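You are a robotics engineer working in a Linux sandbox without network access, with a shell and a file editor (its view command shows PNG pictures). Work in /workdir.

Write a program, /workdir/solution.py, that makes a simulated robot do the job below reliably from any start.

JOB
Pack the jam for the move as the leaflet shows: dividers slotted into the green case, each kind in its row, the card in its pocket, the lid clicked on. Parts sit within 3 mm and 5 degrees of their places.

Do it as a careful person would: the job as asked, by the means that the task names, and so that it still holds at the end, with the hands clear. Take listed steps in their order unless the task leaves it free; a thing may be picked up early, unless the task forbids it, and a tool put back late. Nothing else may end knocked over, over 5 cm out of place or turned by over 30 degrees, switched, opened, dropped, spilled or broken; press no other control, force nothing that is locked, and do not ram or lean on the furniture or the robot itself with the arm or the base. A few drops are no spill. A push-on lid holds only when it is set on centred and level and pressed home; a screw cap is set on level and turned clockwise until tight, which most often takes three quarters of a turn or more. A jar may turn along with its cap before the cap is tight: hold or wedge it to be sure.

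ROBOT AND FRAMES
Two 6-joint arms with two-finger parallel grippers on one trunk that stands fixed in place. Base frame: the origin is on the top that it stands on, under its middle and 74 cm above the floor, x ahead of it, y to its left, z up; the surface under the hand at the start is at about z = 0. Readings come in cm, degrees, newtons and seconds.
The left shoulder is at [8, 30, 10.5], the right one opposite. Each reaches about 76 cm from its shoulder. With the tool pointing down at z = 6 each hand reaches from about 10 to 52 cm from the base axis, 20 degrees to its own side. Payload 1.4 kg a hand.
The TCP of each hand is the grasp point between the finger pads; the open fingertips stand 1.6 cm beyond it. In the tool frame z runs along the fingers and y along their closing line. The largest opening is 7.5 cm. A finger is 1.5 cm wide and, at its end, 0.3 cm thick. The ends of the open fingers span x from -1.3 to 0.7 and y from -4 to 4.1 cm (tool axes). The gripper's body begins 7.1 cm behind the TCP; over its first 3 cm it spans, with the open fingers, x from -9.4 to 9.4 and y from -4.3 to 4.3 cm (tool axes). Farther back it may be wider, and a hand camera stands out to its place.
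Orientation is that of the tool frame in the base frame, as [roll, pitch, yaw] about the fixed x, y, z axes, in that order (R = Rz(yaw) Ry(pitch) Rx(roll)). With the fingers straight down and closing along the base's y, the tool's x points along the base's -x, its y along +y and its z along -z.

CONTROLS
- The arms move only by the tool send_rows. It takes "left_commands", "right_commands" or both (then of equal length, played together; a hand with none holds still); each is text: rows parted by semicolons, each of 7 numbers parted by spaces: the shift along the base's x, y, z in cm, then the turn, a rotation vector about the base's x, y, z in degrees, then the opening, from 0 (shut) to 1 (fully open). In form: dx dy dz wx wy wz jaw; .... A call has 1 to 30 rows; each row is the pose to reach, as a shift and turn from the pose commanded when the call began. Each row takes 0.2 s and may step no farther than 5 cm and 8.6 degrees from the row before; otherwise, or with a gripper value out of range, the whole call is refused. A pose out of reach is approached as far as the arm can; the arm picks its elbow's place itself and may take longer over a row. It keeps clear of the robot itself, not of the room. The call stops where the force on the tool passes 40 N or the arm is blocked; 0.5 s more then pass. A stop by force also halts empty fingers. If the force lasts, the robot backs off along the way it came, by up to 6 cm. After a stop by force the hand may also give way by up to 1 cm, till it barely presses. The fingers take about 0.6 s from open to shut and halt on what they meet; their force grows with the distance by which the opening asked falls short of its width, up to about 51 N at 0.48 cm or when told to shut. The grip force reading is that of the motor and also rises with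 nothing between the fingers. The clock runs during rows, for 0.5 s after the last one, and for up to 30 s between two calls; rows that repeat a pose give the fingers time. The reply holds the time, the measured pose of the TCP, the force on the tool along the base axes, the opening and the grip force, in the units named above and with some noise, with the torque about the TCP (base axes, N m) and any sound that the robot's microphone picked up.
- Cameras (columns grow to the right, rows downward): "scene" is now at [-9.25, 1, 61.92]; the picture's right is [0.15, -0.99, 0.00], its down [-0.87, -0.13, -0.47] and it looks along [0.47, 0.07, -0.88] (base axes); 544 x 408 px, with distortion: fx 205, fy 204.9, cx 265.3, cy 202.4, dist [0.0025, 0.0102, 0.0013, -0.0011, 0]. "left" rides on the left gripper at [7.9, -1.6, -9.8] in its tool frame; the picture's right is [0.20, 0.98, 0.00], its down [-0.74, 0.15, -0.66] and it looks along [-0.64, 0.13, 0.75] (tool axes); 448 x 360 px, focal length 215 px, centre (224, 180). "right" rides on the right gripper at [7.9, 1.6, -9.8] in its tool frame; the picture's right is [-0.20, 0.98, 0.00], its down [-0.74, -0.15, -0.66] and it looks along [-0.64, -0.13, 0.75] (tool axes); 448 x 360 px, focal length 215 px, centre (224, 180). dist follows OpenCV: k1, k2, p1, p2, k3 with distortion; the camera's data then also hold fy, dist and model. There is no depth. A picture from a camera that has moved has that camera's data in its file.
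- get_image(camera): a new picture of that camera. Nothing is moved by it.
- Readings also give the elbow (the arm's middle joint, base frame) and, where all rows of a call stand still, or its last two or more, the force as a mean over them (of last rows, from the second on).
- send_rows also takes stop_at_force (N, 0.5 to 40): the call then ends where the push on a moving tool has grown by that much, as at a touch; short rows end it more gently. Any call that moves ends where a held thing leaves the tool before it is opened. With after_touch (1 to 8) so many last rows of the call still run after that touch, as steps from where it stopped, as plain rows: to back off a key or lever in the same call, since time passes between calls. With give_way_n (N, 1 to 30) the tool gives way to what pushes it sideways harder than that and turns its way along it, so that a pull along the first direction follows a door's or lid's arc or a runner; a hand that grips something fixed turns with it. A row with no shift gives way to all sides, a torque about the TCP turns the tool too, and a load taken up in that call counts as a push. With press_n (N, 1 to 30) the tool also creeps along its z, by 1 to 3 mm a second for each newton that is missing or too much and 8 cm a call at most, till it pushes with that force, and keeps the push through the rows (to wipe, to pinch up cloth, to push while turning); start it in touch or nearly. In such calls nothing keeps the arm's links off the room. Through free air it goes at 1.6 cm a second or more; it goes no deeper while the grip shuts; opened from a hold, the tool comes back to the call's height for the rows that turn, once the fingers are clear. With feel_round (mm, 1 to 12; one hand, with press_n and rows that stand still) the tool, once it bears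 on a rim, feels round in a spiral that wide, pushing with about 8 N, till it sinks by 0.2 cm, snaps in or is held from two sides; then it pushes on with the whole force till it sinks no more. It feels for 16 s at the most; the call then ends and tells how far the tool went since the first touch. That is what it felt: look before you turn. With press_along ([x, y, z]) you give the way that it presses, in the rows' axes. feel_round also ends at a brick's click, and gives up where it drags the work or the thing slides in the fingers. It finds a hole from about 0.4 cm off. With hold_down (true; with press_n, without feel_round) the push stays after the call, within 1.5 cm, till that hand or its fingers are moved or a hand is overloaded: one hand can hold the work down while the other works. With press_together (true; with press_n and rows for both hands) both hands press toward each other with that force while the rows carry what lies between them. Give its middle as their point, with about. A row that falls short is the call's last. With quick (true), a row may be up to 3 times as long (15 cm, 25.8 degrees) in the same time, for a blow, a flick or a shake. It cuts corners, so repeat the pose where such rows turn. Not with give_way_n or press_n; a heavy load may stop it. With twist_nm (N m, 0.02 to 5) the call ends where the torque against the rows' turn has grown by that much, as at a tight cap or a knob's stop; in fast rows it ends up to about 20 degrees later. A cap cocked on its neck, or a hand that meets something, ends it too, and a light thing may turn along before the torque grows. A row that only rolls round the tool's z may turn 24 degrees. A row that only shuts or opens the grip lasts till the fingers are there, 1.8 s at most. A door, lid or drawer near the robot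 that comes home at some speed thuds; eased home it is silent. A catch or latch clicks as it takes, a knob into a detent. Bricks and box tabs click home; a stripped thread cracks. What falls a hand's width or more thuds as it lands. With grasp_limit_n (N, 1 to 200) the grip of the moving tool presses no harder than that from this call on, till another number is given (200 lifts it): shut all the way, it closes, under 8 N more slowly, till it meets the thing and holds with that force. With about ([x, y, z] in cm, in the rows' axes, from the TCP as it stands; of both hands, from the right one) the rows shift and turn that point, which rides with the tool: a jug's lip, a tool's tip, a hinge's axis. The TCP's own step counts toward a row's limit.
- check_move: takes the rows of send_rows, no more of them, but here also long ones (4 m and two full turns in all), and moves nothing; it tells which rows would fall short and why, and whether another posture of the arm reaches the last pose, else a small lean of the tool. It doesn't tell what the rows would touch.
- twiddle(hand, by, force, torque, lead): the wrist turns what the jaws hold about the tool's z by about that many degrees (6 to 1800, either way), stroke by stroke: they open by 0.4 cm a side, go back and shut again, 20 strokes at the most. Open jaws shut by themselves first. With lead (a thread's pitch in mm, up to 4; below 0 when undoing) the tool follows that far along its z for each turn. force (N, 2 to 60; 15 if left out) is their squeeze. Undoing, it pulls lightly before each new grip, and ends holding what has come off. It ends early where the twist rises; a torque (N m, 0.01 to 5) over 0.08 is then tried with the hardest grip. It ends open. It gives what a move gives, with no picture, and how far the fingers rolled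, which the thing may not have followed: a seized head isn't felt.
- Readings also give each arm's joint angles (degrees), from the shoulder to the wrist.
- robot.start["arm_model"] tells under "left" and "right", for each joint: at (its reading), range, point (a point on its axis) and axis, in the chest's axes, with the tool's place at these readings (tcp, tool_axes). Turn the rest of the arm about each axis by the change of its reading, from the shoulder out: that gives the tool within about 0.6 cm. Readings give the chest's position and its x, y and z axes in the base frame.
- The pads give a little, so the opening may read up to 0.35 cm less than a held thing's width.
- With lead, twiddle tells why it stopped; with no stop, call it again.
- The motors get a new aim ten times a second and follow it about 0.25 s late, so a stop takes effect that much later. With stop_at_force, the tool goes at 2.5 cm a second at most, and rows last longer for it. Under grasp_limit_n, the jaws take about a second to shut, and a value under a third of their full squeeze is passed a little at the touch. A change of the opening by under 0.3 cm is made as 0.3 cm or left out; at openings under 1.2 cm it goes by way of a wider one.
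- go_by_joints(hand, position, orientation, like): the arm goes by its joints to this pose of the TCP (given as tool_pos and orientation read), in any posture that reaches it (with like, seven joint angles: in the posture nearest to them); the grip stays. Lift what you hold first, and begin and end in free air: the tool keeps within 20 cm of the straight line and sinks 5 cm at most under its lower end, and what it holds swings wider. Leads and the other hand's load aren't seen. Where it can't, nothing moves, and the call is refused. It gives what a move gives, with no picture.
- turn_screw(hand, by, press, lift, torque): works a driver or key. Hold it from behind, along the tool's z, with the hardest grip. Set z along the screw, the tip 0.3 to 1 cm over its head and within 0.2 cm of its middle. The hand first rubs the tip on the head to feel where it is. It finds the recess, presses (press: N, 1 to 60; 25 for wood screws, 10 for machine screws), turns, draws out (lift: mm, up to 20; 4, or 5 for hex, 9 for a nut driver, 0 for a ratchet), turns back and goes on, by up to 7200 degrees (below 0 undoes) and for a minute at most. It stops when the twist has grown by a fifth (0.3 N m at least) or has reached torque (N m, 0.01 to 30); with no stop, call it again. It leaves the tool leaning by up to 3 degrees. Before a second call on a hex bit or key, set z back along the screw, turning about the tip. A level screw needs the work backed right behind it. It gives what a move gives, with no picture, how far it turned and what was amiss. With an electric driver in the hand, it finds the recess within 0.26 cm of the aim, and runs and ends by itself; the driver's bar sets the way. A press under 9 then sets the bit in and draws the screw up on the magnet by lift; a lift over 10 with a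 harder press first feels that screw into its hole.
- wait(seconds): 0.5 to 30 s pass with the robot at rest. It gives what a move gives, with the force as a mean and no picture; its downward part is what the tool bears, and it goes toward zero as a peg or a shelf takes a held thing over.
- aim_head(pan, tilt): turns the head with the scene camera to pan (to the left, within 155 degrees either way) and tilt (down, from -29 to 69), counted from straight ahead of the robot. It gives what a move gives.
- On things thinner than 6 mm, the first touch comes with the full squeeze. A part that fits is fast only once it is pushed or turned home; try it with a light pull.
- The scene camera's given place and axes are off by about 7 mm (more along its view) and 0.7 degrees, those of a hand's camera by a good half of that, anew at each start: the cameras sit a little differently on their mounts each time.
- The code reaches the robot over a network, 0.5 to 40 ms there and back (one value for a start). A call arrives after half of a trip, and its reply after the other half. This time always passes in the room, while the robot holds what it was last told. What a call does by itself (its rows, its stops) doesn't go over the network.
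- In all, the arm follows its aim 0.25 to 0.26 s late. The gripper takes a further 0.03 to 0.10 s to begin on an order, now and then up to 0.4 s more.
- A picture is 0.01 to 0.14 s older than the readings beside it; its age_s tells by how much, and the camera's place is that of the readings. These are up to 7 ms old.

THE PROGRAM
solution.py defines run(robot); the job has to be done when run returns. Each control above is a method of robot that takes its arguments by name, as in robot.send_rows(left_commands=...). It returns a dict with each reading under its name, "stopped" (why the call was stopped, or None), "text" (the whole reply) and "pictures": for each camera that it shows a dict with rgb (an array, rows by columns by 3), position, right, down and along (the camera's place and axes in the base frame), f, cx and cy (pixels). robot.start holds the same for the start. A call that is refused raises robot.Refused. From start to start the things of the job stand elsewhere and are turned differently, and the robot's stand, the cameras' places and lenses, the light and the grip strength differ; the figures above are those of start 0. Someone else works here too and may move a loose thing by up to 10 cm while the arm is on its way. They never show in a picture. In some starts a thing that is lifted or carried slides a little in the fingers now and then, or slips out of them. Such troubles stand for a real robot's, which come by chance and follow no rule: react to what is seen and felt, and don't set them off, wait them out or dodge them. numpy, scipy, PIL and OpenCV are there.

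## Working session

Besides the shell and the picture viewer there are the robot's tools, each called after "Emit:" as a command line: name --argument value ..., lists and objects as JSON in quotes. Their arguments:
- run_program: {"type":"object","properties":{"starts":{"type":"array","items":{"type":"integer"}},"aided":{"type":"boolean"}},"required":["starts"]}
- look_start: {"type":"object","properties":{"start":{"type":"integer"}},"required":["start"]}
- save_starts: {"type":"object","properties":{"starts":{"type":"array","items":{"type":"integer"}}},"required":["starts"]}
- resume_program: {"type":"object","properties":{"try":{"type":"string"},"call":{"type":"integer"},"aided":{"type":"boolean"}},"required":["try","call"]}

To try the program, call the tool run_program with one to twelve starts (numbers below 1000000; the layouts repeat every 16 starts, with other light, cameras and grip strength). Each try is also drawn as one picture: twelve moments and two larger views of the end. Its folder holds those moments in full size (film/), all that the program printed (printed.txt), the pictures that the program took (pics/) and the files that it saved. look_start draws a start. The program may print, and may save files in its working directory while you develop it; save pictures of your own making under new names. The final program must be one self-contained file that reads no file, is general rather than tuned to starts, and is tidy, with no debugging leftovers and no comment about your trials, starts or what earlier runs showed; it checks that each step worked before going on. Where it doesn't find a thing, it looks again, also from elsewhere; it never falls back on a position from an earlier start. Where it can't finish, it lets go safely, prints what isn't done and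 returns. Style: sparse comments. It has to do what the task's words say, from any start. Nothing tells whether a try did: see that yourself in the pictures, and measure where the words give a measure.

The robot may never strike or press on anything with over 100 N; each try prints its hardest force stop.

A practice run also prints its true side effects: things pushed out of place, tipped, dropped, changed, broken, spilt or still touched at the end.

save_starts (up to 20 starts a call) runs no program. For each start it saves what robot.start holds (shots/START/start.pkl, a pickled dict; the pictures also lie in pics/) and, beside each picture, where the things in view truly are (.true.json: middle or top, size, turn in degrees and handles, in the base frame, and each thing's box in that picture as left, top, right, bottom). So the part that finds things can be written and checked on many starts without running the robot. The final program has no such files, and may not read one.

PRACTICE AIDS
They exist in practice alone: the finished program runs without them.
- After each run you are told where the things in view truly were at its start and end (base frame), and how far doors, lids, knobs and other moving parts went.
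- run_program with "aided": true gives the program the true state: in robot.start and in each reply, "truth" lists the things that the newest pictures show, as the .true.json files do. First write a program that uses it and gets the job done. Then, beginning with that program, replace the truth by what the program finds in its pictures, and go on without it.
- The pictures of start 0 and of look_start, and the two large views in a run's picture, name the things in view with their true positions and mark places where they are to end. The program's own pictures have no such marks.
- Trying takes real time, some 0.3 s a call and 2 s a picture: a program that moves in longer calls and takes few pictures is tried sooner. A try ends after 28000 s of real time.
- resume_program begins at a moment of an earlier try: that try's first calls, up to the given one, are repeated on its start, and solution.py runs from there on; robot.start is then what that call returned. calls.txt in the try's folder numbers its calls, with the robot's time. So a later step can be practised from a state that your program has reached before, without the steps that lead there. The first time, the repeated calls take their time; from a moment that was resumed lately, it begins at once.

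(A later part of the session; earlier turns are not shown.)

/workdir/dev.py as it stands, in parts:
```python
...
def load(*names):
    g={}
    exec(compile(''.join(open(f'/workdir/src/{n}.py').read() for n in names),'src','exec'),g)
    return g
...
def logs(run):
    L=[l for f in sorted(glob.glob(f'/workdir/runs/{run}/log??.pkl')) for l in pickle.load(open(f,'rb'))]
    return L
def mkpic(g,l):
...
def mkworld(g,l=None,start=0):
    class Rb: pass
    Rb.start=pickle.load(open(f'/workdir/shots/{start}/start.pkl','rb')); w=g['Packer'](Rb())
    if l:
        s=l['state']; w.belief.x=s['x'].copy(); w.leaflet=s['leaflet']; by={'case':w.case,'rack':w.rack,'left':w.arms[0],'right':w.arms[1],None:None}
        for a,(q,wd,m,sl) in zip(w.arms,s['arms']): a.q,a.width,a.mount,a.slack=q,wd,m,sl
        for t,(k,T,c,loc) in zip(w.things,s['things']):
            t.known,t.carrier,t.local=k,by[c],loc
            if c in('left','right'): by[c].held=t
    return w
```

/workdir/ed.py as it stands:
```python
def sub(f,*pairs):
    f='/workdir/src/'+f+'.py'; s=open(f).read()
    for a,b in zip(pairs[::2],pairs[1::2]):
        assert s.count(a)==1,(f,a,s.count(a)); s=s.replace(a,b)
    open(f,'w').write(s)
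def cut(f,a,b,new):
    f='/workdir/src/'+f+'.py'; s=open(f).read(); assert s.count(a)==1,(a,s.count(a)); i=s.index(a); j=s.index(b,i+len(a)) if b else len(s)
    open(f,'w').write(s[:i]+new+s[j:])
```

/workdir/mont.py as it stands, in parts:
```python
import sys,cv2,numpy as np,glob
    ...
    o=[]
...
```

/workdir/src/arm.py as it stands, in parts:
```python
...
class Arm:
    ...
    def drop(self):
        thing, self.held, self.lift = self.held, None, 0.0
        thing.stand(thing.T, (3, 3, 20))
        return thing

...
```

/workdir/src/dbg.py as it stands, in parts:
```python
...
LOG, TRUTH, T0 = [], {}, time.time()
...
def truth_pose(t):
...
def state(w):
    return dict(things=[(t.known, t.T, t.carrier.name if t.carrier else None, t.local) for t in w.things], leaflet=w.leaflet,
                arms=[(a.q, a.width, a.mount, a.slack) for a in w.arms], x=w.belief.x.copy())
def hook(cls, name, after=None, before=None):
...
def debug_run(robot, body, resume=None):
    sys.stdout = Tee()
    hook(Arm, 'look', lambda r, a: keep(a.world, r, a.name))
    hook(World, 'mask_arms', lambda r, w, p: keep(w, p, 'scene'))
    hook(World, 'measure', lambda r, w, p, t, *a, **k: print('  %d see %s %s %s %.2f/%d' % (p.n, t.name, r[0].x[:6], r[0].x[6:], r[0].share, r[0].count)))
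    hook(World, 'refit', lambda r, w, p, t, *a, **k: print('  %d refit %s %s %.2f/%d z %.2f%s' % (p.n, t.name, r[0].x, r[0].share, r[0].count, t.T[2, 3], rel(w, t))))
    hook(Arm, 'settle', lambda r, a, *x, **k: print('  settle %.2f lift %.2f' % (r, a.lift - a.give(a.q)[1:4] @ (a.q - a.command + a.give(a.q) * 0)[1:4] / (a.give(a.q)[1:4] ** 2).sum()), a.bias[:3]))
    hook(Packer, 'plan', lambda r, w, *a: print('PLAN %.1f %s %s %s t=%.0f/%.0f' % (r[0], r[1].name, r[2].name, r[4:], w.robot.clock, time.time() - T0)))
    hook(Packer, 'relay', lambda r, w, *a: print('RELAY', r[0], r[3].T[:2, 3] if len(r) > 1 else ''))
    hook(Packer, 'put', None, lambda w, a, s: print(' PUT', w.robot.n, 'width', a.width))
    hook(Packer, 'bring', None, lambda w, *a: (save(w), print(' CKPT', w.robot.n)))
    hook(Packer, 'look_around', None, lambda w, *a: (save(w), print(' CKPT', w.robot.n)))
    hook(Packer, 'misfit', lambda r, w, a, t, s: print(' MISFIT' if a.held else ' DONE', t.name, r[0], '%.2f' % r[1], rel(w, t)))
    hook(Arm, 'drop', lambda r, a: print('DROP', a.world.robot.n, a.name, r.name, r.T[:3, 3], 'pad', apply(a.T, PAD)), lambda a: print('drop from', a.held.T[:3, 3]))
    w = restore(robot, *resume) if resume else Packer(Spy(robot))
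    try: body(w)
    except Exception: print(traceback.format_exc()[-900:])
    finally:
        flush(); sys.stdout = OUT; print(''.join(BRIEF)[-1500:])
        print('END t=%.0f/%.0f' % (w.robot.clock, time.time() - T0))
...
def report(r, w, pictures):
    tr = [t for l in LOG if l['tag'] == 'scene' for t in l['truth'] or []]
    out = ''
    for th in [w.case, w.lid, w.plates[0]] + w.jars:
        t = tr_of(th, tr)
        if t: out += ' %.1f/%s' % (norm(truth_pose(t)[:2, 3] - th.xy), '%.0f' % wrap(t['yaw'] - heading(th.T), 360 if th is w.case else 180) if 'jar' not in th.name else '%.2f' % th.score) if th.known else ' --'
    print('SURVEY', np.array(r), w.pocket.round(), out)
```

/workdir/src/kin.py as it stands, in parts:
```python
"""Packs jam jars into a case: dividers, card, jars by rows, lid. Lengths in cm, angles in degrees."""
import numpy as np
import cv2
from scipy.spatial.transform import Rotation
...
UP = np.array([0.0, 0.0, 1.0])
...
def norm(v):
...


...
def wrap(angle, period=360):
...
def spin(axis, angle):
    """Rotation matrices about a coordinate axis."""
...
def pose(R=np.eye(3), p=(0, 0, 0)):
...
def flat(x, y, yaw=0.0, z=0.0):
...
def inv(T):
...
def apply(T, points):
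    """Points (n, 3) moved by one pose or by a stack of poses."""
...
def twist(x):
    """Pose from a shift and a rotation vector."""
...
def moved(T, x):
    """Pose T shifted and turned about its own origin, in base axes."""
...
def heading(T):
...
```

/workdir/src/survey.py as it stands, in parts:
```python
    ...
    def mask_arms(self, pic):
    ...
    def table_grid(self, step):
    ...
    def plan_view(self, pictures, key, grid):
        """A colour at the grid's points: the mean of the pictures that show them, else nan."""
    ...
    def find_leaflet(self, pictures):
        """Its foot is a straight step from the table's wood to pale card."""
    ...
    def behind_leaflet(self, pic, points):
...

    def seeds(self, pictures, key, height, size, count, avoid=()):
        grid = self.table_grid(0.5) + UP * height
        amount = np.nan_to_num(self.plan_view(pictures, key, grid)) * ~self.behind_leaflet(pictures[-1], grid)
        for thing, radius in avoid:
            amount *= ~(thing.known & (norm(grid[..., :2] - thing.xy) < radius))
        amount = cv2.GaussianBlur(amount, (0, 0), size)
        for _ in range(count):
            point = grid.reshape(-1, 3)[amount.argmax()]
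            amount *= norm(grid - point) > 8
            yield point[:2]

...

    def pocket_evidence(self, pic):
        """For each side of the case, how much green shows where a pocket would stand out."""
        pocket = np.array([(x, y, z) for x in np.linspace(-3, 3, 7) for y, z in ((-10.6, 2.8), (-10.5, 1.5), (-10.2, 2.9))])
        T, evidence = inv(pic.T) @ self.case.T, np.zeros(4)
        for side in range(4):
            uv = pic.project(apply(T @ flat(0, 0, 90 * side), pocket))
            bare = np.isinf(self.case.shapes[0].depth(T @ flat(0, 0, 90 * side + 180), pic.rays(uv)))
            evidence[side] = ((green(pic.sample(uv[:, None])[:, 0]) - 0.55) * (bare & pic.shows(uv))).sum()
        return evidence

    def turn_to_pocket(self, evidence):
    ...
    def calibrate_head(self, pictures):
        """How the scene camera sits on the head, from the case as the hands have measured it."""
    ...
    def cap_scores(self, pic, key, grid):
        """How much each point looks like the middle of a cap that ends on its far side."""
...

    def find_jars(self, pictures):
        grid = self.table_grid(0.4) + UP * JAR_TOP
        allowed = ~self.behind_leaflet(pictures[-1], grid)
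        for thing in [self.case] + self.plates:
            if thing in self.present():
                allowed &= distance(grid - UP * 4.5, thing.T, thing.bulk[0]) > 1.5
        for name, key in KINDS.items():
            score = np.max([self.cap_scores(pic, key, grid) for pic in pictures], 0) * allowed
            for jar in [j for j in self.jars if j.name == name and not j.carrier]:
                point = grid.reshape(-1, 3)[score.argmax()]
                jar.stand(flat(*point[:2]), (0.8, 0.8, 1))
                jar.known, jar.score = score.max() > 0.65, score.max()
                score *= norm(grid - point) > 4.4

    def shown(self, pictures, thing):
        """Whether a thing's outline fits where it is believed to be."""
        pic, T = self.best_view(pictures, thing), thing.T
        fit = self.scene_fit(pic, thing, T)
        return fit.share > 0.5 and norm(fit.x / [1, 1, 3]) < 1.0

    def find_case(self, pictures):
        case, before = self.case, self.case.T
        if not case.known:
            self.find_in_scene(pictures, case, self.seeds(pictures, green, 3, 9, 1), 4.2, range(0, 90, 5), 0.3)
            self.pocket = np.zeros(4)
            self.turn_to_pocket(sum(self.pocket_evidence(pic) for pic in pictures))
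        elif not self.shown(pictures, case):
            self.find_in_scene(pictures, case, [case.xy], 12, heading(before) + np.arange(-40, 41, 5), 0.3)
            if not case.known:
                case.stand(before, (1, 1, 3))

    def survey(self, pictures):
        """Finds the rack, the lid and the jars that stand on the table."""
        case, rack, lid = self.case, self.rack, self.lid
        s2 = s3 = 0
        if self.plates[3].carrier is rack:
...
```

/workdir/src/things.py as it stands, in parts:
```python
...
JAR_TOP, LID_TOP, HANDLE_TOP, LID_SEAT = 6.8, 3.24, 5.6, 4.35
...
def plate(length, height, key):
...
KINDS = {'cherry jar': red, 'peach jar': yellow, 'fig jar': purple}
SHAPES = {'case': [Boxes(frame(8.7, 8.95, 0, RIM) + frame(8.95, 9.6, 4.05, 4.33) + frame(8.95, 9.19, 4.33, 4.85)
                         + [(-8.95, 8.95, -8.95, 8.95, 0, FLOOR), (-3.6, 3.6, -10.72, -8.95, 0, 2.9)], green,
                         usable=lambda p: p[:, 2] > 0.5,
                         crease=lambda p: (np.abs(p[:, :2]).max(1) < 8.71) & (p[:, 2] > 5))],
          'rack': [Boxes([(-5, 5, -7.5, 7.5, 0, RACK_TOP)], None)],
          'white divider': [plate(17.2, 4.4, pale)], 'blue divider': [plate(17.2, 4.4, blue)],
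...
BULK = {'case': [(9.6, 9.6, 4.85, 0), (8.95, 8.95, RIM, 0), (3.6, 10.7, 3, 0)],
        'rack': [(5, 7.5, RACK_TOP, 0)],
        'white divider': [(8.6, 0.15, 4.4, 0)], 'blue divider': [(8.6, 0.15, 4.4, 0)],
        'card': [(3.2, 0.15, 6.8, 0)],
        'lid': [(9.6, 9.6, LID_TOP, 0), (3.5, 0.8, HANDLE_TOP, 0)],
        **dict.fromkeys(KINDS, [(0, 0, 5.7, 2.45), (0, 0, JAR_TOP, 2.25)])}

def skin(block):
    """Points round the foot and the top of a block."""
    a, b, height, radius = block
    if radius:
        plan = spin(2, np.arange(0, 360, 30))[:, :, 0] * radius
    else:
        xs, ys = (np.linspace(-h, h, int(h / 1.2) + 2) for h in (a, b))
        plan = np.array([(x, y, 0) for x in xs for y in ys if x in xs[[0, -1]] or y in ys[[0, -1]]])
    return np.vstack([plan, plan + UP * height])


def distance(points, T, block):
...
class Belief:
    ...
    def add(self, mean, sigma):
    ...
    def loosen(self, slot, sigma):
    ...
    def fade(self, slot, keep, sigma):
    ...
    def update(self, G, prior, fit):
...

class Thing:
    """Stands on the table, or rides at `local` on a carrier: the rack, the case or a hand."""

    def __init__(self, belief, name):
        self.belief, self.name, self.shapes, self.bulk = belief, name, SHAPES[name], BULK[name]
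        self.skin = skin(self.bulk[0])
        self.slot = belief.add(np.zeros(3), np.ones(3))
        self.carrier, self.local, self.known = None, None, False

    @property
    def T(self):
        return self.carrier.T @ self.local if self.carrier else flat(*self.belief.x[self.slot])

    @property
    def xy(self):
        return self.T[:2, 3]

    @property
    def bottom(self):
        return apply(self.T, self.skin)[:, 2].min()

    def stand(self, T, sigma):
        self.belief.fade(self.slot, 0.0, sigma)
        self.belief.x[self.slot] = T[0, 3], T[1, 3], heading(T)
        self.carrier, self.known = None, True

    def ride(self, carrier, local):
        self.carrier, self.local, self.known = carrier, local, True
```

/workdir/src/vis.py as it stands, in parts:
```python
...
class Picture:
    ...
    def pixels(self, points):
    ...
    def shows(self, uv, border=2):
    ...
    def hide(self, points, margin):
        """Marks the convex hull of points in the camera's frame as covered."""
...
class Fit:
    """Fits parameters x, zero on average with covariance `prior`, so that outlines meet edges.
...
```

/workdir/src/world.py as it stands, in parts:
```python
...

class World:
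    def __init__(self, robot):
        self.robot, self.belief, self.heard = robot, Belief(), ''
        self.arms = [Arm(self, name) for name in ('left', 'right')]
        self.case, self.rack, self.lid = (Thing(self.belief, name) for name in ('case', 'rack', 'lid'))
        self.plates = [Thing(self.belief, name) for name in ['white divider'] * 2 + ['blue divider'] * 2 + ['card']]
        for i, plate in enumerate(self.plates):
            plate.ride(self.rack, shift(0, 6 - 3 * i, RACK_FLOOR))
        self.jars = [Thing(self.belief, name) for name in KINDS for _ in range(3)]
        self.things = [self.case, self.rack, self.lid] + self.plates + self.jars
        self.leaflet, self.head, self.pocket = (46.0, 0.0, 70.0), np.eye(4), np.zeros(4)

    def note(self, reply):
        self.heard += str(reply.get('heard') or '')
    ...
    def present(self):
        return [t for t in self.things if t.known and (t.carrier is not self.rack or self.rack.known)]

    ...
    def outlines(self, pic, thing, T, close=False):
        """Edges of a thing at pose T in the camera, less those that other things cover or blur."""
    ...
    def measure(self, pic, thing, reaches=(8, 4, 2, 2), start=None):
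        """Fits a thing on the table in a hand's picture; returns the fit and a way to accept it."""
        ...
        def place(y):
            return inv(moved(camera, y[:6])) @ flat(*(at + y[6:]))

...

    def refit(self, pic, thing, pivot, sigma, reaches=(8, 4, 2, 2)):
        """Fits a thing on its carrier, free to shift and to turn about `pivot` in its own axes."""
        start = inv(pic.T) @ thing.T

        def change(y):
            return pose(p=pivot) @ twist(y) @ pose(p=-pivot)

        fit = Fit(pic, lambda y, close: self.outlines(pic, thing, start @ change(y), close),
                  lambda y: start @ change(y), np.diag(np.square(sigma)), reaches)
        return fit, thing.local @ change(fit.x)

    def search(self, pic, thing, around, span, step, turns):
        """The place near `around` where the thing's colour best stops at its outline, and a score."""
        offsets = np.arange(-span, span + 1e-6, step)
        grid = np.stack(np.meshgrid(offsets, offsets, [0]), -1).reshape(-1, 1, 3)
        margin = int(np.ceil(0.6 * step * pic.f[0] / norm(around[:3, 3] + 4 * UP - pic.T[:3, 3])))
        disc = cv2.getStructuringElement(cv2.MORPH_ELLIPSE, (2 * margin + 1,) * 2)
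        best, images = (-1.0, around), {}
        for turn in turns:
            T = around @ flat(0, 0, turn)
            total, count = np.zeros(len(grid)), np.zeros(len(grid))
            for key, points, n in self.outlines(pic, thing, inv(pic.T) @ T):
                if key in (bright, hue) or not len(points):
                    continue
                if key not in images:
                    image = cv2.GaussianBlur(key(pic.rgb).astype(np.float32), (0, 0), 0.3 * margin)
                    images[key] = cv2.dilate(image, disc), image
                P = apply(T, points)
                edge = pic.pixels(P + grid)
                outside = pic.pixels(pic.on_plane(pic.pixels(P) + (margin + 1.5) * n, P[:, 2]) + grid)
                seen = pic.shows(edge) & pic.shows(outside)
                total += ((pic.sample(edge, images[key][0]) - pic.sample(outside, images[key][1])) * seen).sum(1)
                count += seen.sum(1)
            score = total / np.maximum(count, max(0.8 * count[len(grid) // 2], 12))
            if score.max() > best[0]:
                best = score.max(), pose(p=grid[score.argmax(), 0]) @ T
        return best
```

View /workdir/v/a.png

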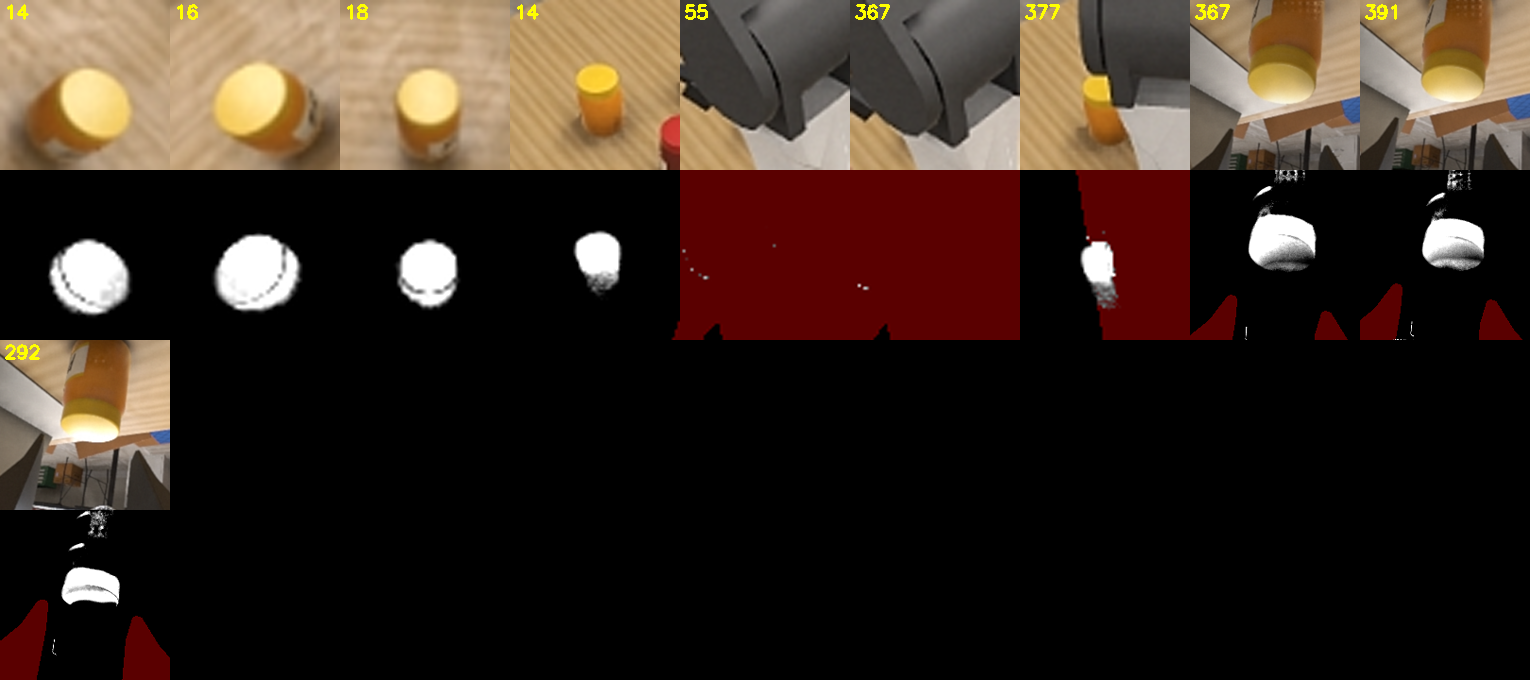

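```bash
cd /workdir && cp -r src old/src_017 && python - <<'E'
from ed import *
cut('things',"class Thing:",None,'''class Thing:
    """Rests on the table, upright or fallen, or rides at `local` on a carrier: the rack, the case or a hand."""

    def __init__(self, belief, name):
        self.belief, self.name, self.shapes, self.bulk = belief, name, SHAPES[name], BULK[name]
        self.skin, self.middle = skin(self.bulk[0]), UP * self.bulk[-1][2] / 2
        self.slot = belief.add(np.zeros(3), np.ones(3))
        self.carrier, self.local = None, None
        self.known = self.seen = self.fallen = False

    @property
    def rest(self):
        return FALLEN[self.name] if self.fallen else np.eye(4)

    @property
    def spot(self):
        return flat(*self.belief.x[self.slot])

    @property
    def T(self):
        return self.carrier.T @ self.local if self.carrier else self.spot @ self.rest

    @property
    def xy(self):
        return apply(self.T, self.middle)[:2]

    @property
    def bottom(self):
        return apply(self.T, self.skin)[:, 2].min()

    def stand(self, spot, sigma, fallen=False):
        self.belief.fade(self.slot, 0.0, sigma)
        self.belief.x[self.slot] = spot[0, 3], spot[1, 3], heading(spot)
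        self.carrier, self.known, self.fallen = None, True, fallen

    def ride(self, carrier, local):
        self.carrier, self.local, self.known = carrier, local, True

    def lose(self):
        self.stand(flat(*self.xy, heading(self.T)), (3, 3, 20))
        self.known, self.seen = False, True
''')
sub('things','''

def skin(block):''','''FALLEN = dict.fromkeys(KINDS, pose(spin(1, 90), (-3.4, 0, 2.45)))


def skin(block):''')
sub('arm',"        thing.stand(thing.T, (3, 3, 20))\n","        thing.lose()\n")
sub('world',"return inv(moved(camera, y[:6])) @ flat(*(at + y[6:]))","return inv(moved(camera, y[:6])) @ flat(*(at + y[6:])) @ thing.rest",
'''    def refit(self, pic, thing, pivot, sigma, reaches=(8, 4, 2, 2)):''','''    def refit(self, pic, thing, pivot, sigma, reaches=(8, 4, 2, 2), guess=np.zeros(6)):''',
"return pose(p=pivot) @ twist(y) @ pose(p=-pivot)","return pose(p=pivot) @ twist(guess + y) @ pose(p=-pivot)",
"def search(self, pic, thing, around, span, step, turns):","def search(self, pic, thing, around, span, step, turns, least=12):",
'"""The place near `around` where','"""The spot near `around` where',
'''            T = around @ flat(0, 0, turn)
''','''            spot = around @ flat(0, 0, turn)
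            T = spot @ thing.rest
''',"max(0.8 * count[len(grid) // 2], 12))","max(0.8 * count[len(grid) // 2], least))","pose(p=grid[score.argmax(), 0]) @ T","pose(p=grid[score.argmax(), 0]) @ spot",
"        self.leaflet, self.head, self.pocket = (46.0, 0.0, 70.0), np.eye(4), np.zeros(4)\n","        self.leaflet, self.head, self.pocket, self.refuted = (46.0, 0.0, 70.0), np.eye(4), np.zeros(4), []\n",
'''class World:
''','''class World:
    # What a thing is sought by: a colour, its height, the size of its patch, the turn it repeats at, a pass mark.
    MARKS = {'case': (green, 3, 9, 90, 0.3), 'rack': (blue, 4, 6, 360, 0.3), 'lid': (green, 4.5, 3, 180, 0.45),
             **{name: (key, 4, 3, 360, 0.45) for name, key in KINDS.items()}}

''')
cut('survey',"    def seeds(self","    def pocket_evidence",'''    def seeds(self, pictures, key, height, size):
        grid = self.table_grid(0.5) + UP * height
        amount = np.nan_to_num(self.plan_view(pictures, key, grid)) * ~self.behind_leaflet(pictures[-1], grid)
        amount = cv2.GaussianBlur(amount, (0, 0), size)
        for _ in range(3):
            point = grid.reshape(-1, 3)[amount.argmax()]
            amount *= norm(grid - point) > 8
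            yield point[:2]

    def without_known(self, pictures):
        """The pictures with everything masked that has been accounted for."""
        pictures = [copy.deepcopy(pic) for pic in pictures]
        for pic in pictures:
            for thing in self.present():
                points = apply(inv(pic.T) @ thing.T, np.vstack([skin(block) for block in thing.bulk]))
                if points[:, 2].min() > 10 and thing is not self.rack:
                    pic.hide(points, 1)
        return pictures

    def best_view(self, pictures, thing):
        views = [p.pixels(apply(thing.T, thing.skin)) for p in pictures]
        return pictures[np.argmax([p.shows(uv, 10).sum() - norm(uv - p.centre).mean() / 300
                                   for p, uv in zip(pictures, views)])]

    def hidden(self, pictures, thing):
        pic = self.best_view(pictures, thing)
        return pic.shows(pic.pixels(apply(thing.T, thing.skin))).mean() < 0.9

    def gone(self, pictures, thing):
        pic = self.best_view(pictures, thing)
        score = self.search(pic, thing, thing.spot, 1.5, 0.3, (-3, 0, 3))[0]
        return score < self.MARKS[thing.name][-1] and not self.hidden(pictures, thing)

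    def seek(self, pictures, thing):
        """Finds a thing where its colour shows, or near where it was last."""
        key, height, size, period, enough = self.MARKS[thing.name]
        last, turns, best = thing.spot, np.arange(0, period, 7.5), (enough, None, False)
        pictures = self.without_known(pictures)
        seeds = list(self.seeds(pictures, key, height, size))
        if thing.seen:
            seeds += [last[:2, 3] + (x, y) for x in (-8, 0, 8) for y in (-8, 0, 8)]
            turns = heading(last) + np.arange(-45, 46, 7.5) if thing in (self.case, self.rack) else turns
        for fallen in (False, True)[:1 + (thing.seen and thing.name in FALLEN)]:
            for seed in seeds:
                thing.stand(flat(*seed), (1, 1, 4), fallen)
                pic, round_ = self.best_view(pictures, thing), thing in self.jars and not fallen
                spot = self.search(pic, thing, thing.spot, 4.2, 0.6, [0] if round_ else turns, 30)[1]
                score, spot = self.search(pic, thing, spot, 0.9, 0.3, [0] if round_ else np.arange(-6, 7, 2), 30)
                ends = apply(spot @ thing.rest, [(0, 0, 0), 2 * thing.middle])
                score -= 0.15 * sum(norm(ends - wrong).max() < 2 for wrong in self.refuted)
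                if score > best[0]:
                    best = score, spot @ flat(*self.scene_fit(pic, thing, spot).x), fallen
        thing.stand(last if best[1] is None else best[1], (0.7, 0.7, 3), best[2])
        thing.known = best[1] is not None
        thing.seen |= thing.known
        return best[0]

    def scene_fit(self, pic, thing, spot):
        def place(y):
            return inv(pic.T) @ spot @ flat(*y) @ thing.rest

        return Fit(pic, lambda y, _: self.outlines(pic, thing, place(y)), place, np.diag([0.3, 0.3, 16]), (3, 2))

''')
cut('survey',"    def find_jars(self",None,'''    def find_jars(self, pictures):
        grid = self.table_grid(0.4) + UP * JAR_TOP
        allowed = ~self.behind_leaflet(pictures[-1], grid)
        for thing in [self.case] + self.plates:
            if thing in self.present():
                allowed &= distance(grid - UP * 4.5, thing.T, thing.bulk[0]) > 1.5
        for name, key in KINDS.items():
            score = np.max([self.cap_scores(pic, key, grid) for pic in pictures], 0) * allowed
            for jar in sorted((j for j in self.jars if j.name == name and not j.carrier), key=lambda j: not j.seen):
                if not jar.seen and score.max() > 0.75:
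                    jar.stand(flat(*grid.reshape(-1, 3)[score.argmax(), :2]), (0.8, 0.8, 1))
                    jar.seen = True
                away = norm(grid[..., :2] - jar.xy)
                if jar.known and (jar.fallen or not self.hidden(pictures, jar) and (score * (away < 2)).max() < 0.5):
                    jar.lose()
                score *= (away > 4.4) | (not jar.known)

    def find_case(self, pictures):
        self.seek(pictures, self.case)
        if self.case.known:
            self.turn_to_pocket(sum(self.pocket_evidence(pic) for pic in pictures))

    def survey(self, pictures):
        """Checks the things that are known and seeks the others."""
        stocked = any(plate.carrier is self.rack for plate in self.plates)
        for thing in [self.case] + [self.rack] * stocked + [self.lid] * (not self.lid.carrier):
            if thing.known and self.gone(pictures, thing):
                thing.lose()
            if not thing.known:
                self.seek(pictures, thing)
        self.find_jars(pictures)
        for thing in self.jars:
            if thing.seen and not thing.known:
                self.seek(pictures, thing)
''')
sub('survey','''        pocket = np.array([(x, y, z) for x in np.linspace(-3, 3, 7) for y, z in ((-10.6, 2.8), (-10.5, 1.5), (-10.2, 2.9))])''',
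'''        pocket = np.array([(x, y, z) for x in range(-3, 4) for y, z in ((-10.6, 2.8), (-10.5, 1.5), (-10.2, 2.9))])''')
sub('kin',"import numpy as np\n","import copy\nimport itertools\n\nimport numpy as np\n")
sub('world',"return [t for t in self.things if t.known and (t.carrier is not self.rack or self.rack.known)]","return [t for t in self.things if t.known and (t.carrier not in self.things or t.carrier.known)]")
sub('dbg',"'%.2f' % th.score) if","th.fallen * 'F') if","print('SURVEY', np.array(r), w.pocket.round(), out)","print('SURVEY', w.pocket.round(), out, 'leaflet', np.array(w.leaflet[:2]), [t['centre'][:2] for t in tr if 'leaflet' in t['name']][:1])",
"(t.known, t.T, t.carrier.name if t.carrier else None, t.local) for","(t.known, t.T, t.carrier.name if t.carrier else None, t.local, t.fallen) for",
"    hook(Packer, 'relay',","    hook(World, 'seek', lambda r, w, p, t: print(' SEEK %s %.2f' % (t.name, r), t.known, t.fallen, w.belief.x[t.slot]))\n    hook(Packer, 'relay',")
E
sed -i 's/for t,(k,T,c,loc) in zip(w.things,s\[.things.\]):/for t,(k,T,c,loc,*fl) in zip(w.things,s["things"]):/; s/t.known,t.carrier,t.local=k,by\[c\],loc/t.known,t.seen,t.carrier,t.local,t.fallen=k,k,by[c],loc,bool(fl and fl[0])/' dev.py
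cat > t7.py <<'E'
from dev import *
import time
globals().update(load('kin','vis','things','arm','world','survey','job','dbg'))
bad=0
for i in (map(int,sys.argv[1:]) if len(sys.argv)>1 else range(56)):
    class Rb: start=pickle.load(open(f'shots/{i}/start.pkl','rb'))
    tr=list({(t['name'],tuple(t['centre'])):t for c in('scene','left','right') for t in json.load(open(f'shots/{i}/pics/000_{c}.true.json'))['things']}.values())
    get=lambda n:[t for t in tr if n in t['name']]
    w=World(Rb()); pic=Picture(Rb.start['pictures']['scene']); w.mask_arms(pic); t0=time.time(); w.find_leaflet([pic]); w.find_case([pic]); w.survey([pic])
    def e(th,t,per): 
        if not t or not th.known or th.carrier and not th.carrier.known: return (-1,0)
        T=truth_pose(t[0]); return (round(norm(th.xy-T[:2,3]),1),round(wrap(heading(th.T)-heading(T),per)))
    near=lambda th,L:sorted(L,key=lambda t:norm(th.xy-t['centre'][:2]))
    r=np.array([e(w.case,get('case'),360),e(w.plates[0],near(w.plates[0],get('white')),180),e(w.lid,get('lid'),180)])
    js=[norm(j.xy-near(j,get(j.name.split()[0]))[0]['centre'][:2]) for j in w.jars if j.known]
    if (np.abs(r)>[3.5,6]).any() or max(js)>3.5 or (r[:2,0]<0).any(): print(i,r.ravel(),'%.1f'%max(js),len(js),'%.0fs'%(time.time()-t0))
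E
python t7.py $(seq 0 31)
```

```text
2 [0.8 0.  2.8 8.  1.2 0. ] 0.7 9 4s
4 [ 0.7  0.  -1.   0.   0.4 -1. ] 0.8 9 5s
5 [1.1 0.  7.  8.  0.1 1. ] 1.8 8 5s
7 [ 1.3 -1.   6.1 10.   1.1 -1. ] 1.8 9 5s
13 [ 1.2 -1.   1.4  0.   3.1 31. ] 1.2 6 6s
17 [   1.2 -180.     1.3    4.     1.6  -90. ] 2.4 9 5s
18 [  1.8   1.    1.8   3.    3.8 -88. ] 1.7 9 5s
19 [  0.9 -90.    1.1   1.   -1.    0. ] 1.8 6 6s
20 [  2.1   2.   19.9 -68.   -1.    0. ] 1.6 9 5s
21 [ 1.1 -1.   7.  10.   2.3 -1. ] 0.6 7 5s
23 [ 2.4  1.   3.1  8.   2.4 -2. ] 2.0 8 5s
25 [  1.2 -90.    0.8   0.    0.9  -1. ] 1.9 3 6s
26 [ 1.1 -1.   1.   1.   2.1 -5. ] 6.0 5 6s
```

```bash
cd /workdir && cat > t17.py <<'E'
# survey on the logged six pictures; then re-surveys
from dev import *
import time
g=load('kin','vis','things','arm','world','survey','job','dbg'); globals().update(g)
for r in sys.argv[1:]:
    L=[l for l in logs(r) if l['tag']=='scene']; LOG[:]=L[:6]
    w=mkworld(g,L[5]); P=[mkpic(g,l) for l in L[:6]]; head=w.calibrate_head(P[3:])
    for p in P: p.T=p.T@head
    t0=time.time(); w.find_leaflet(P[3:]); w.survey(P); print(r,'%.0fs'%(time.time()-t0),end=' '); report(0,w,P)
E
python t17.py 015_start{1,2,3,4,5,6} 017_start{2,9}; python - <<'E'
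from dev import *
g=load('kin','vis','things','arm','world','survey','job','dbg'); globals().update(g)
# lying jar of 015_start6
L=[l for l in logs('015_start6') if l['tag']=='scene']; l=[l for l in L if l['n']==412][0]; w=mkworld(g,l)
P=[mkpic(g,l) for l in L if l['n'] in(408,410,412)]
for a in w.arms:
    if a.held: j=a.held; j.stand(flat(45.8,14.1),(1,1,1)); j.lose(); a.held=None
import time; t0=time.time(); w.survey(P); print(time.time()-t0, j.known,j.fallen,j.xy,j.T[:3,2], [t.known for t in w.things])
f=g['FALLEN'].copy(); g['FALLEN'].clear(); j.lose(); print('upright only',w.seek(P,j),j.xy); g['FALLEN'].update(f); j.lose(); print(w.seek(P,j),j.xy)
w.refuted.append(apply(j.T,[(0,0,0),2*j.middle])); w.refuted*=5;  j.lose(); print('next',w.seek(P,j),j.xy,j.fallen,j.T[:3,2])
# far jar by hand
for r,ns in (('017_start2',(367,391,415)),('015_start2',(290,292,316))):
  L=logs(r)
  for n in ns:
    l=[l for l in L if l['n']==n][0]; w=mkworld(g,l); p=mkpic(g,l); p.arm=w.arms[0]; j=min(w.jars,key=lambda j:norm(j.xy-(59.4,9.5)) if j.known else 99); w.belief.P[:]=0; w.belief.loosen(np.arange(len(w.belief.x)),.05); w.belief.loosen(j.slot,1)
    s,T=w.search(p,j,j.spot,2.4,.3,[0]); f,_=w.measure(p,j,start=T); print(n,'%.2f'%s,T[:2,3]-j.xy,f.x[6:],f.share,f.count)
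E
```

```text
015_start1 8s SURVEY [0. 0. 0. 0.]  1.0/2 1.8/1 1.1/2 1.3/ 0.9/ 1.4/ 0.8/ 0.6/ 1.5/ 0.8/ 1.7/ 1.7/ leaflet [ 51.5 -20. ] []
015_start2 8s SURVEY [0. 0. 0. 0.]  1.2/1 2.0/1 1.3/-0 1.7/ 1.6/ 1.4/ 1.8/ 0.8/ 0.9/ 1.5/ 1.7/ 1.5/ leaflet [ 53.  -20.5] []
015_start3 8s SURVEY [0. 0. 0. 0.]  1.2/1 1.3/1 1.4/1 1.2/ 2.1/ 1.9/ 1.1/ 1.6/ 1.9/ 0.7/ 0.7/ 1.2/ leaflet [ 52. -10.] []
015_start4 8s SURVEY [0. 0. 0. 0.]  0.9/1 1.2/1 0.8/1 0.5/ 0.5/ 0.6/ 0.6/ 0.6/ 0.7/ 0.7/ 1.2/ 1.2/ leaflet [ 51.  -14.5] []
015_start5 8s SURVEY [0. 0. 0. 0.]  1.7/-1 2.8/-1 2.0/-2 2.0/ 2.6/ 2.7/ 1.4/ 1.4/ 2.1/ 2.5/ 2.2/ 2.6/ leaflet [ 52.5 -11. ] []
015_start6 8s SURVEY [0. 0. 0. 0.]  1.3/-2 1.9/-1 0.7/-1 1.5/ 1.4/ 2.1/ 1.7/ 1.4/ 1.5/ 1.3/ 2.3/ 1.9/ leaflet [50.5  4. ] [[61.9, 2.0]]
017_start2 8s SURVEY [0. 0. 0. 0.]  0.7/-0 1.1/0 1.0/-1 0.8/ 0.4/ 0.6/ 0.3/ 0.6/ 1.4/ 0.5/ 0.7/ 0.5/ leaflet [ 52.5 -19. ] []
017_start9 8s SURVEY [0. 0. 0. 0.]  0.5/-1 0.8/-1 0.3/-1 0.3/ 0.1/ 0.9/ 0.8/ 0.9/ 0.2/ 0.8/ 0.6/ 0.4/ leaflet [50.5 22. ] [[60.8, 21.5]]
6.487464904785156 True True [35.68 10.83] [ 0.94 -0.34  0.  ] [True, True, True, True, True, True, True, True, True, True, True, True, True, True, np.True_, True, True]Traceback (most recent call last):
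  File "<stdin>", line 9, in <module>
  File "src", line 543, in lose
  File "src", line 528, in xy
  File "src", line 524, in T
  File "src", line 516, in rest
KeyError: 'fig jar'
```

```bash
cd /workdir && ls && wc -l src/*.py && cat build.sh && cat src/kin.py
```

```text
__pycache__
build.sh
crop.py
debug.txt
dev.py
ed.py
lint.py
mont.py
old
pics
runs
shots
show.py
solution.py
src
start0
t1.py
t10.py
t11.py
t12.py
t13.py
t14.py
t15.py
t16.py
t17.py
t2.py
t3.py
t4.py
t5.py
t6.py
t7.py
t8.py
t9.py
v
  276 src/arm.py
  111 src/dbg.py
   43 src/ex3.py
   30 src/ex4.py
    8 src/ex5.py
    7 src/ex6.py
   19 src/ex7.py
   15 src/ex8.py
  430 src/job.py
  135 src/kin.py
  192 src/survey.py
  130 src/things.py
  279 src/vis.py
  128 src/world.py
 1803 total
#!/bin/bash
cd /workdir/src; cat kin.py vis.py things.py arm.py world.py survey.py job.py $(for n in "$@"; do echo $n.py; done) > ../solution.py; python -m py_compile ../solution.py
python ../lint.py
"""Packs jam jars into a case: dividers, card, jars by rows, lid. Lengths in cm, angles in degrees."""
import copy
import itertools

import numpy as np
import cv2
from scipy.spatial.transform import Rotation

# ---------------------------------------------------------------- poses

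UP = np.array([0.0, 0.0, 1.0])
DOWN = np.diag([-1.0, 1.0, -1.0])


def norm(v):
    return np.linalg.norm(v, axis=-1)


def ramp(x, lo, hi):
    return np.clip((x - lo) / (hi - lo), 0, 1)


def wrap(angle, period=360):
    return (angle + period / 2) % period - period / 2


def spin(axis, angle):
    """Rotation matrices about a coordinate axis."""
    a = np.radians(angle)
    R = np.zeros(np.shape(a) + (3, 3))
    i, j = (axis + 1) % 3, (axis + 2) % 3
    R[..., axis, axis] = 1
    R[..., i, i] = R[..., j, j] = np.cos(a)
    R[..., j, i] = np.sin(a)
    R[..., i, j] = -np.sin(a)
    return R


def pose(R=np.eye(3), p=(0, 0, 0)):
    T = np.zeros(np.broadcast_shapes(np.shape(R)[:-2], np.shape(p)[:-1]) + (4, 4))
    T[..., :3, :3], T[..., :3, 3], T[..., 3, 3] = R, p, 1
    return T


def shift(x=0.0, y=0.0, z=0.0):
    return pose(p=np.stack(np.broadcast_arrays(x, y, z), -1))


def flat(x, y, yaw=0.0, z=0.0):
    return shift(x, y, z) @ pose(spin(2, yaw))


def inv(T):
    R = np.swapaxes(T[..., :3, :3], -1, -2)
    return pose(R, -(R @ T[..., :3, 3:])[..., 0])


def apply(T, points):
    """Points (n, 3) moved by one pose or by a stack of poses."""
    moved = np.asarray(points, float) @ np.swapaxes(T[..., :3, :3], -1, -2)
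    return moved + (T[:3, 3] if T.ndim == 2 else T[..., None, :3, 3])


def twist(x):
    """Pose from a shift and a rotation vector."""
    return pose(cv2.Rodrigues(np.radians(x[3:6]))[0], x[:3])


def gap(A, B):
    """Shift and rotation vector, in base axes, that lead from pose A to pose B."""
    turn = Rotation.from_matrix(B[..., :3, :3] @ np.swapaxes(A[..., :3, :3], -1, -2))
    return np.concatenate([B[..., :3, 3] - A[..., :3, 3], turn.as_rotvec(degrees=True)], -1)


def moved(T, x):
    """Pose T shifted and turned about its own origin, in base axes."""
    return pose(twist(x)[:3, :3] @ T[..., :3, :3], T[..., :3, 3] + x[:3])


def heading(T):
    return np.degrees(np.arctan2(T[..., 1, 0], T[..., 0, 0]))


def tilt(T):
    return np.degrees(np.arccos(np.clip(T[..., 2, 2], -1, 1)))


# ---------------------------------------------------------------- arm geometry

class Chain:
    """Closed-form kinematics of one arm; both arms use the right arm's signs."""
    SHOULDER, UPPER, FOREARM, WRIST = (2.0, 0, 10.5), 26.4, (24.5, 0, 6.0), 7.4
    TOOL = np.array([4.4, 0, 16.63])
    FLANGE = spin(1, 90)
    JOINTS = [0, 1, 3, 4, 5, 6]

    def __init__(self, model):
        self.base = np.r_[model['point'][0][:2], 0]
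        self.side = np.sign(self.base[1])
        signs = np.array([-self.side, 1, 1, 1, -self.side, -self.side])
        limits = (np.array(model['range'])[self.JOINTS].T - [0, 0, 0, 0, 90, 0]) * signs
        self.lo, self.hi = np.sort(limits, axis=0)

    def links(self, q):
        """Tool poses, and the places of shoulder, elbow and both wrist joints."""
        R = spin(2, q[..., 0])
        pitch = np.cumsum(q[..., 1:4] - [0, 90, 0], -1)
        points = [self.base + R @ self.SHOULDER]
        for i, link in enumerate([(0, 0, self.UPPER), self.FOREARM, (self.WRIST, 0, 0)]):
            points.append(points[-1] + R @ spin(1, pitch[..., i]) @ link)
        R = R @ spin(1, pitch[..., 2]) @ spin(2, -q[..., 4]) @ spin(0, q[..., 5]) @ self.FLANGE
        return pose(R, points[-1] + R @ self.TOOL), np.stack(points, -2)

    def fk(self, q):
        return self.links(q)[0]

    def ik(self, T):
        """Joint angles, whatever their limits; a pose that is too far gives a straight elbow."""
        wrist = T[..., :3, 3] - T[..., :3, :3] @ self.TOOL - self.base
        yaw = np.arctan2(wrist[..., 1], wrist[..., 0])
        M = spin(2, -np.degrees(yaw)) @ T[..., :3, :3] @ self.FLANGE.T
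        pitch = np.arctan2(-M[..., 2, 0], M[..., 0, 0])
        r = norm(wrist[..., :2]) - self.WRIST * np.cos(pitch) - self.SHOULDER[0]
        z = wrist[..., 2] + self.WRIST * np.sin(pitch) - self.SHOULDER[2]
        a, b = self.UPPER, norm(self.FOREARM)
        bend = np.arccos(np.clip((r * r + z * z - a * a - b * b) / (2 * a * b), -1, 1))
        upper = np.arctan2(r, z) - np.arctan2(b * np.sin(bend), a + b * np.cos(bend))
        elbow = bend + np.arctan2(self.FOREARM[2], self.FOREARM[0])
        return np.degrees(np.stack([yaw, upper, elbow, pitch - upper - elbow + np.pi / 2,
                                    -np.arcsin(np.clip(M[..., 1, 0], -1, 1)),
                                    np.arctan2(-M[..., 1, 2], M[..., 1, 1])], -1))

    def margin(self, q):
        """Degrees left to the nearest joint limit or to a nearly straight elbow."""
        return np.minimum(np.minimum(q - self.lo, self.hi - q).min(-1), q[..., 2] - 30)
```

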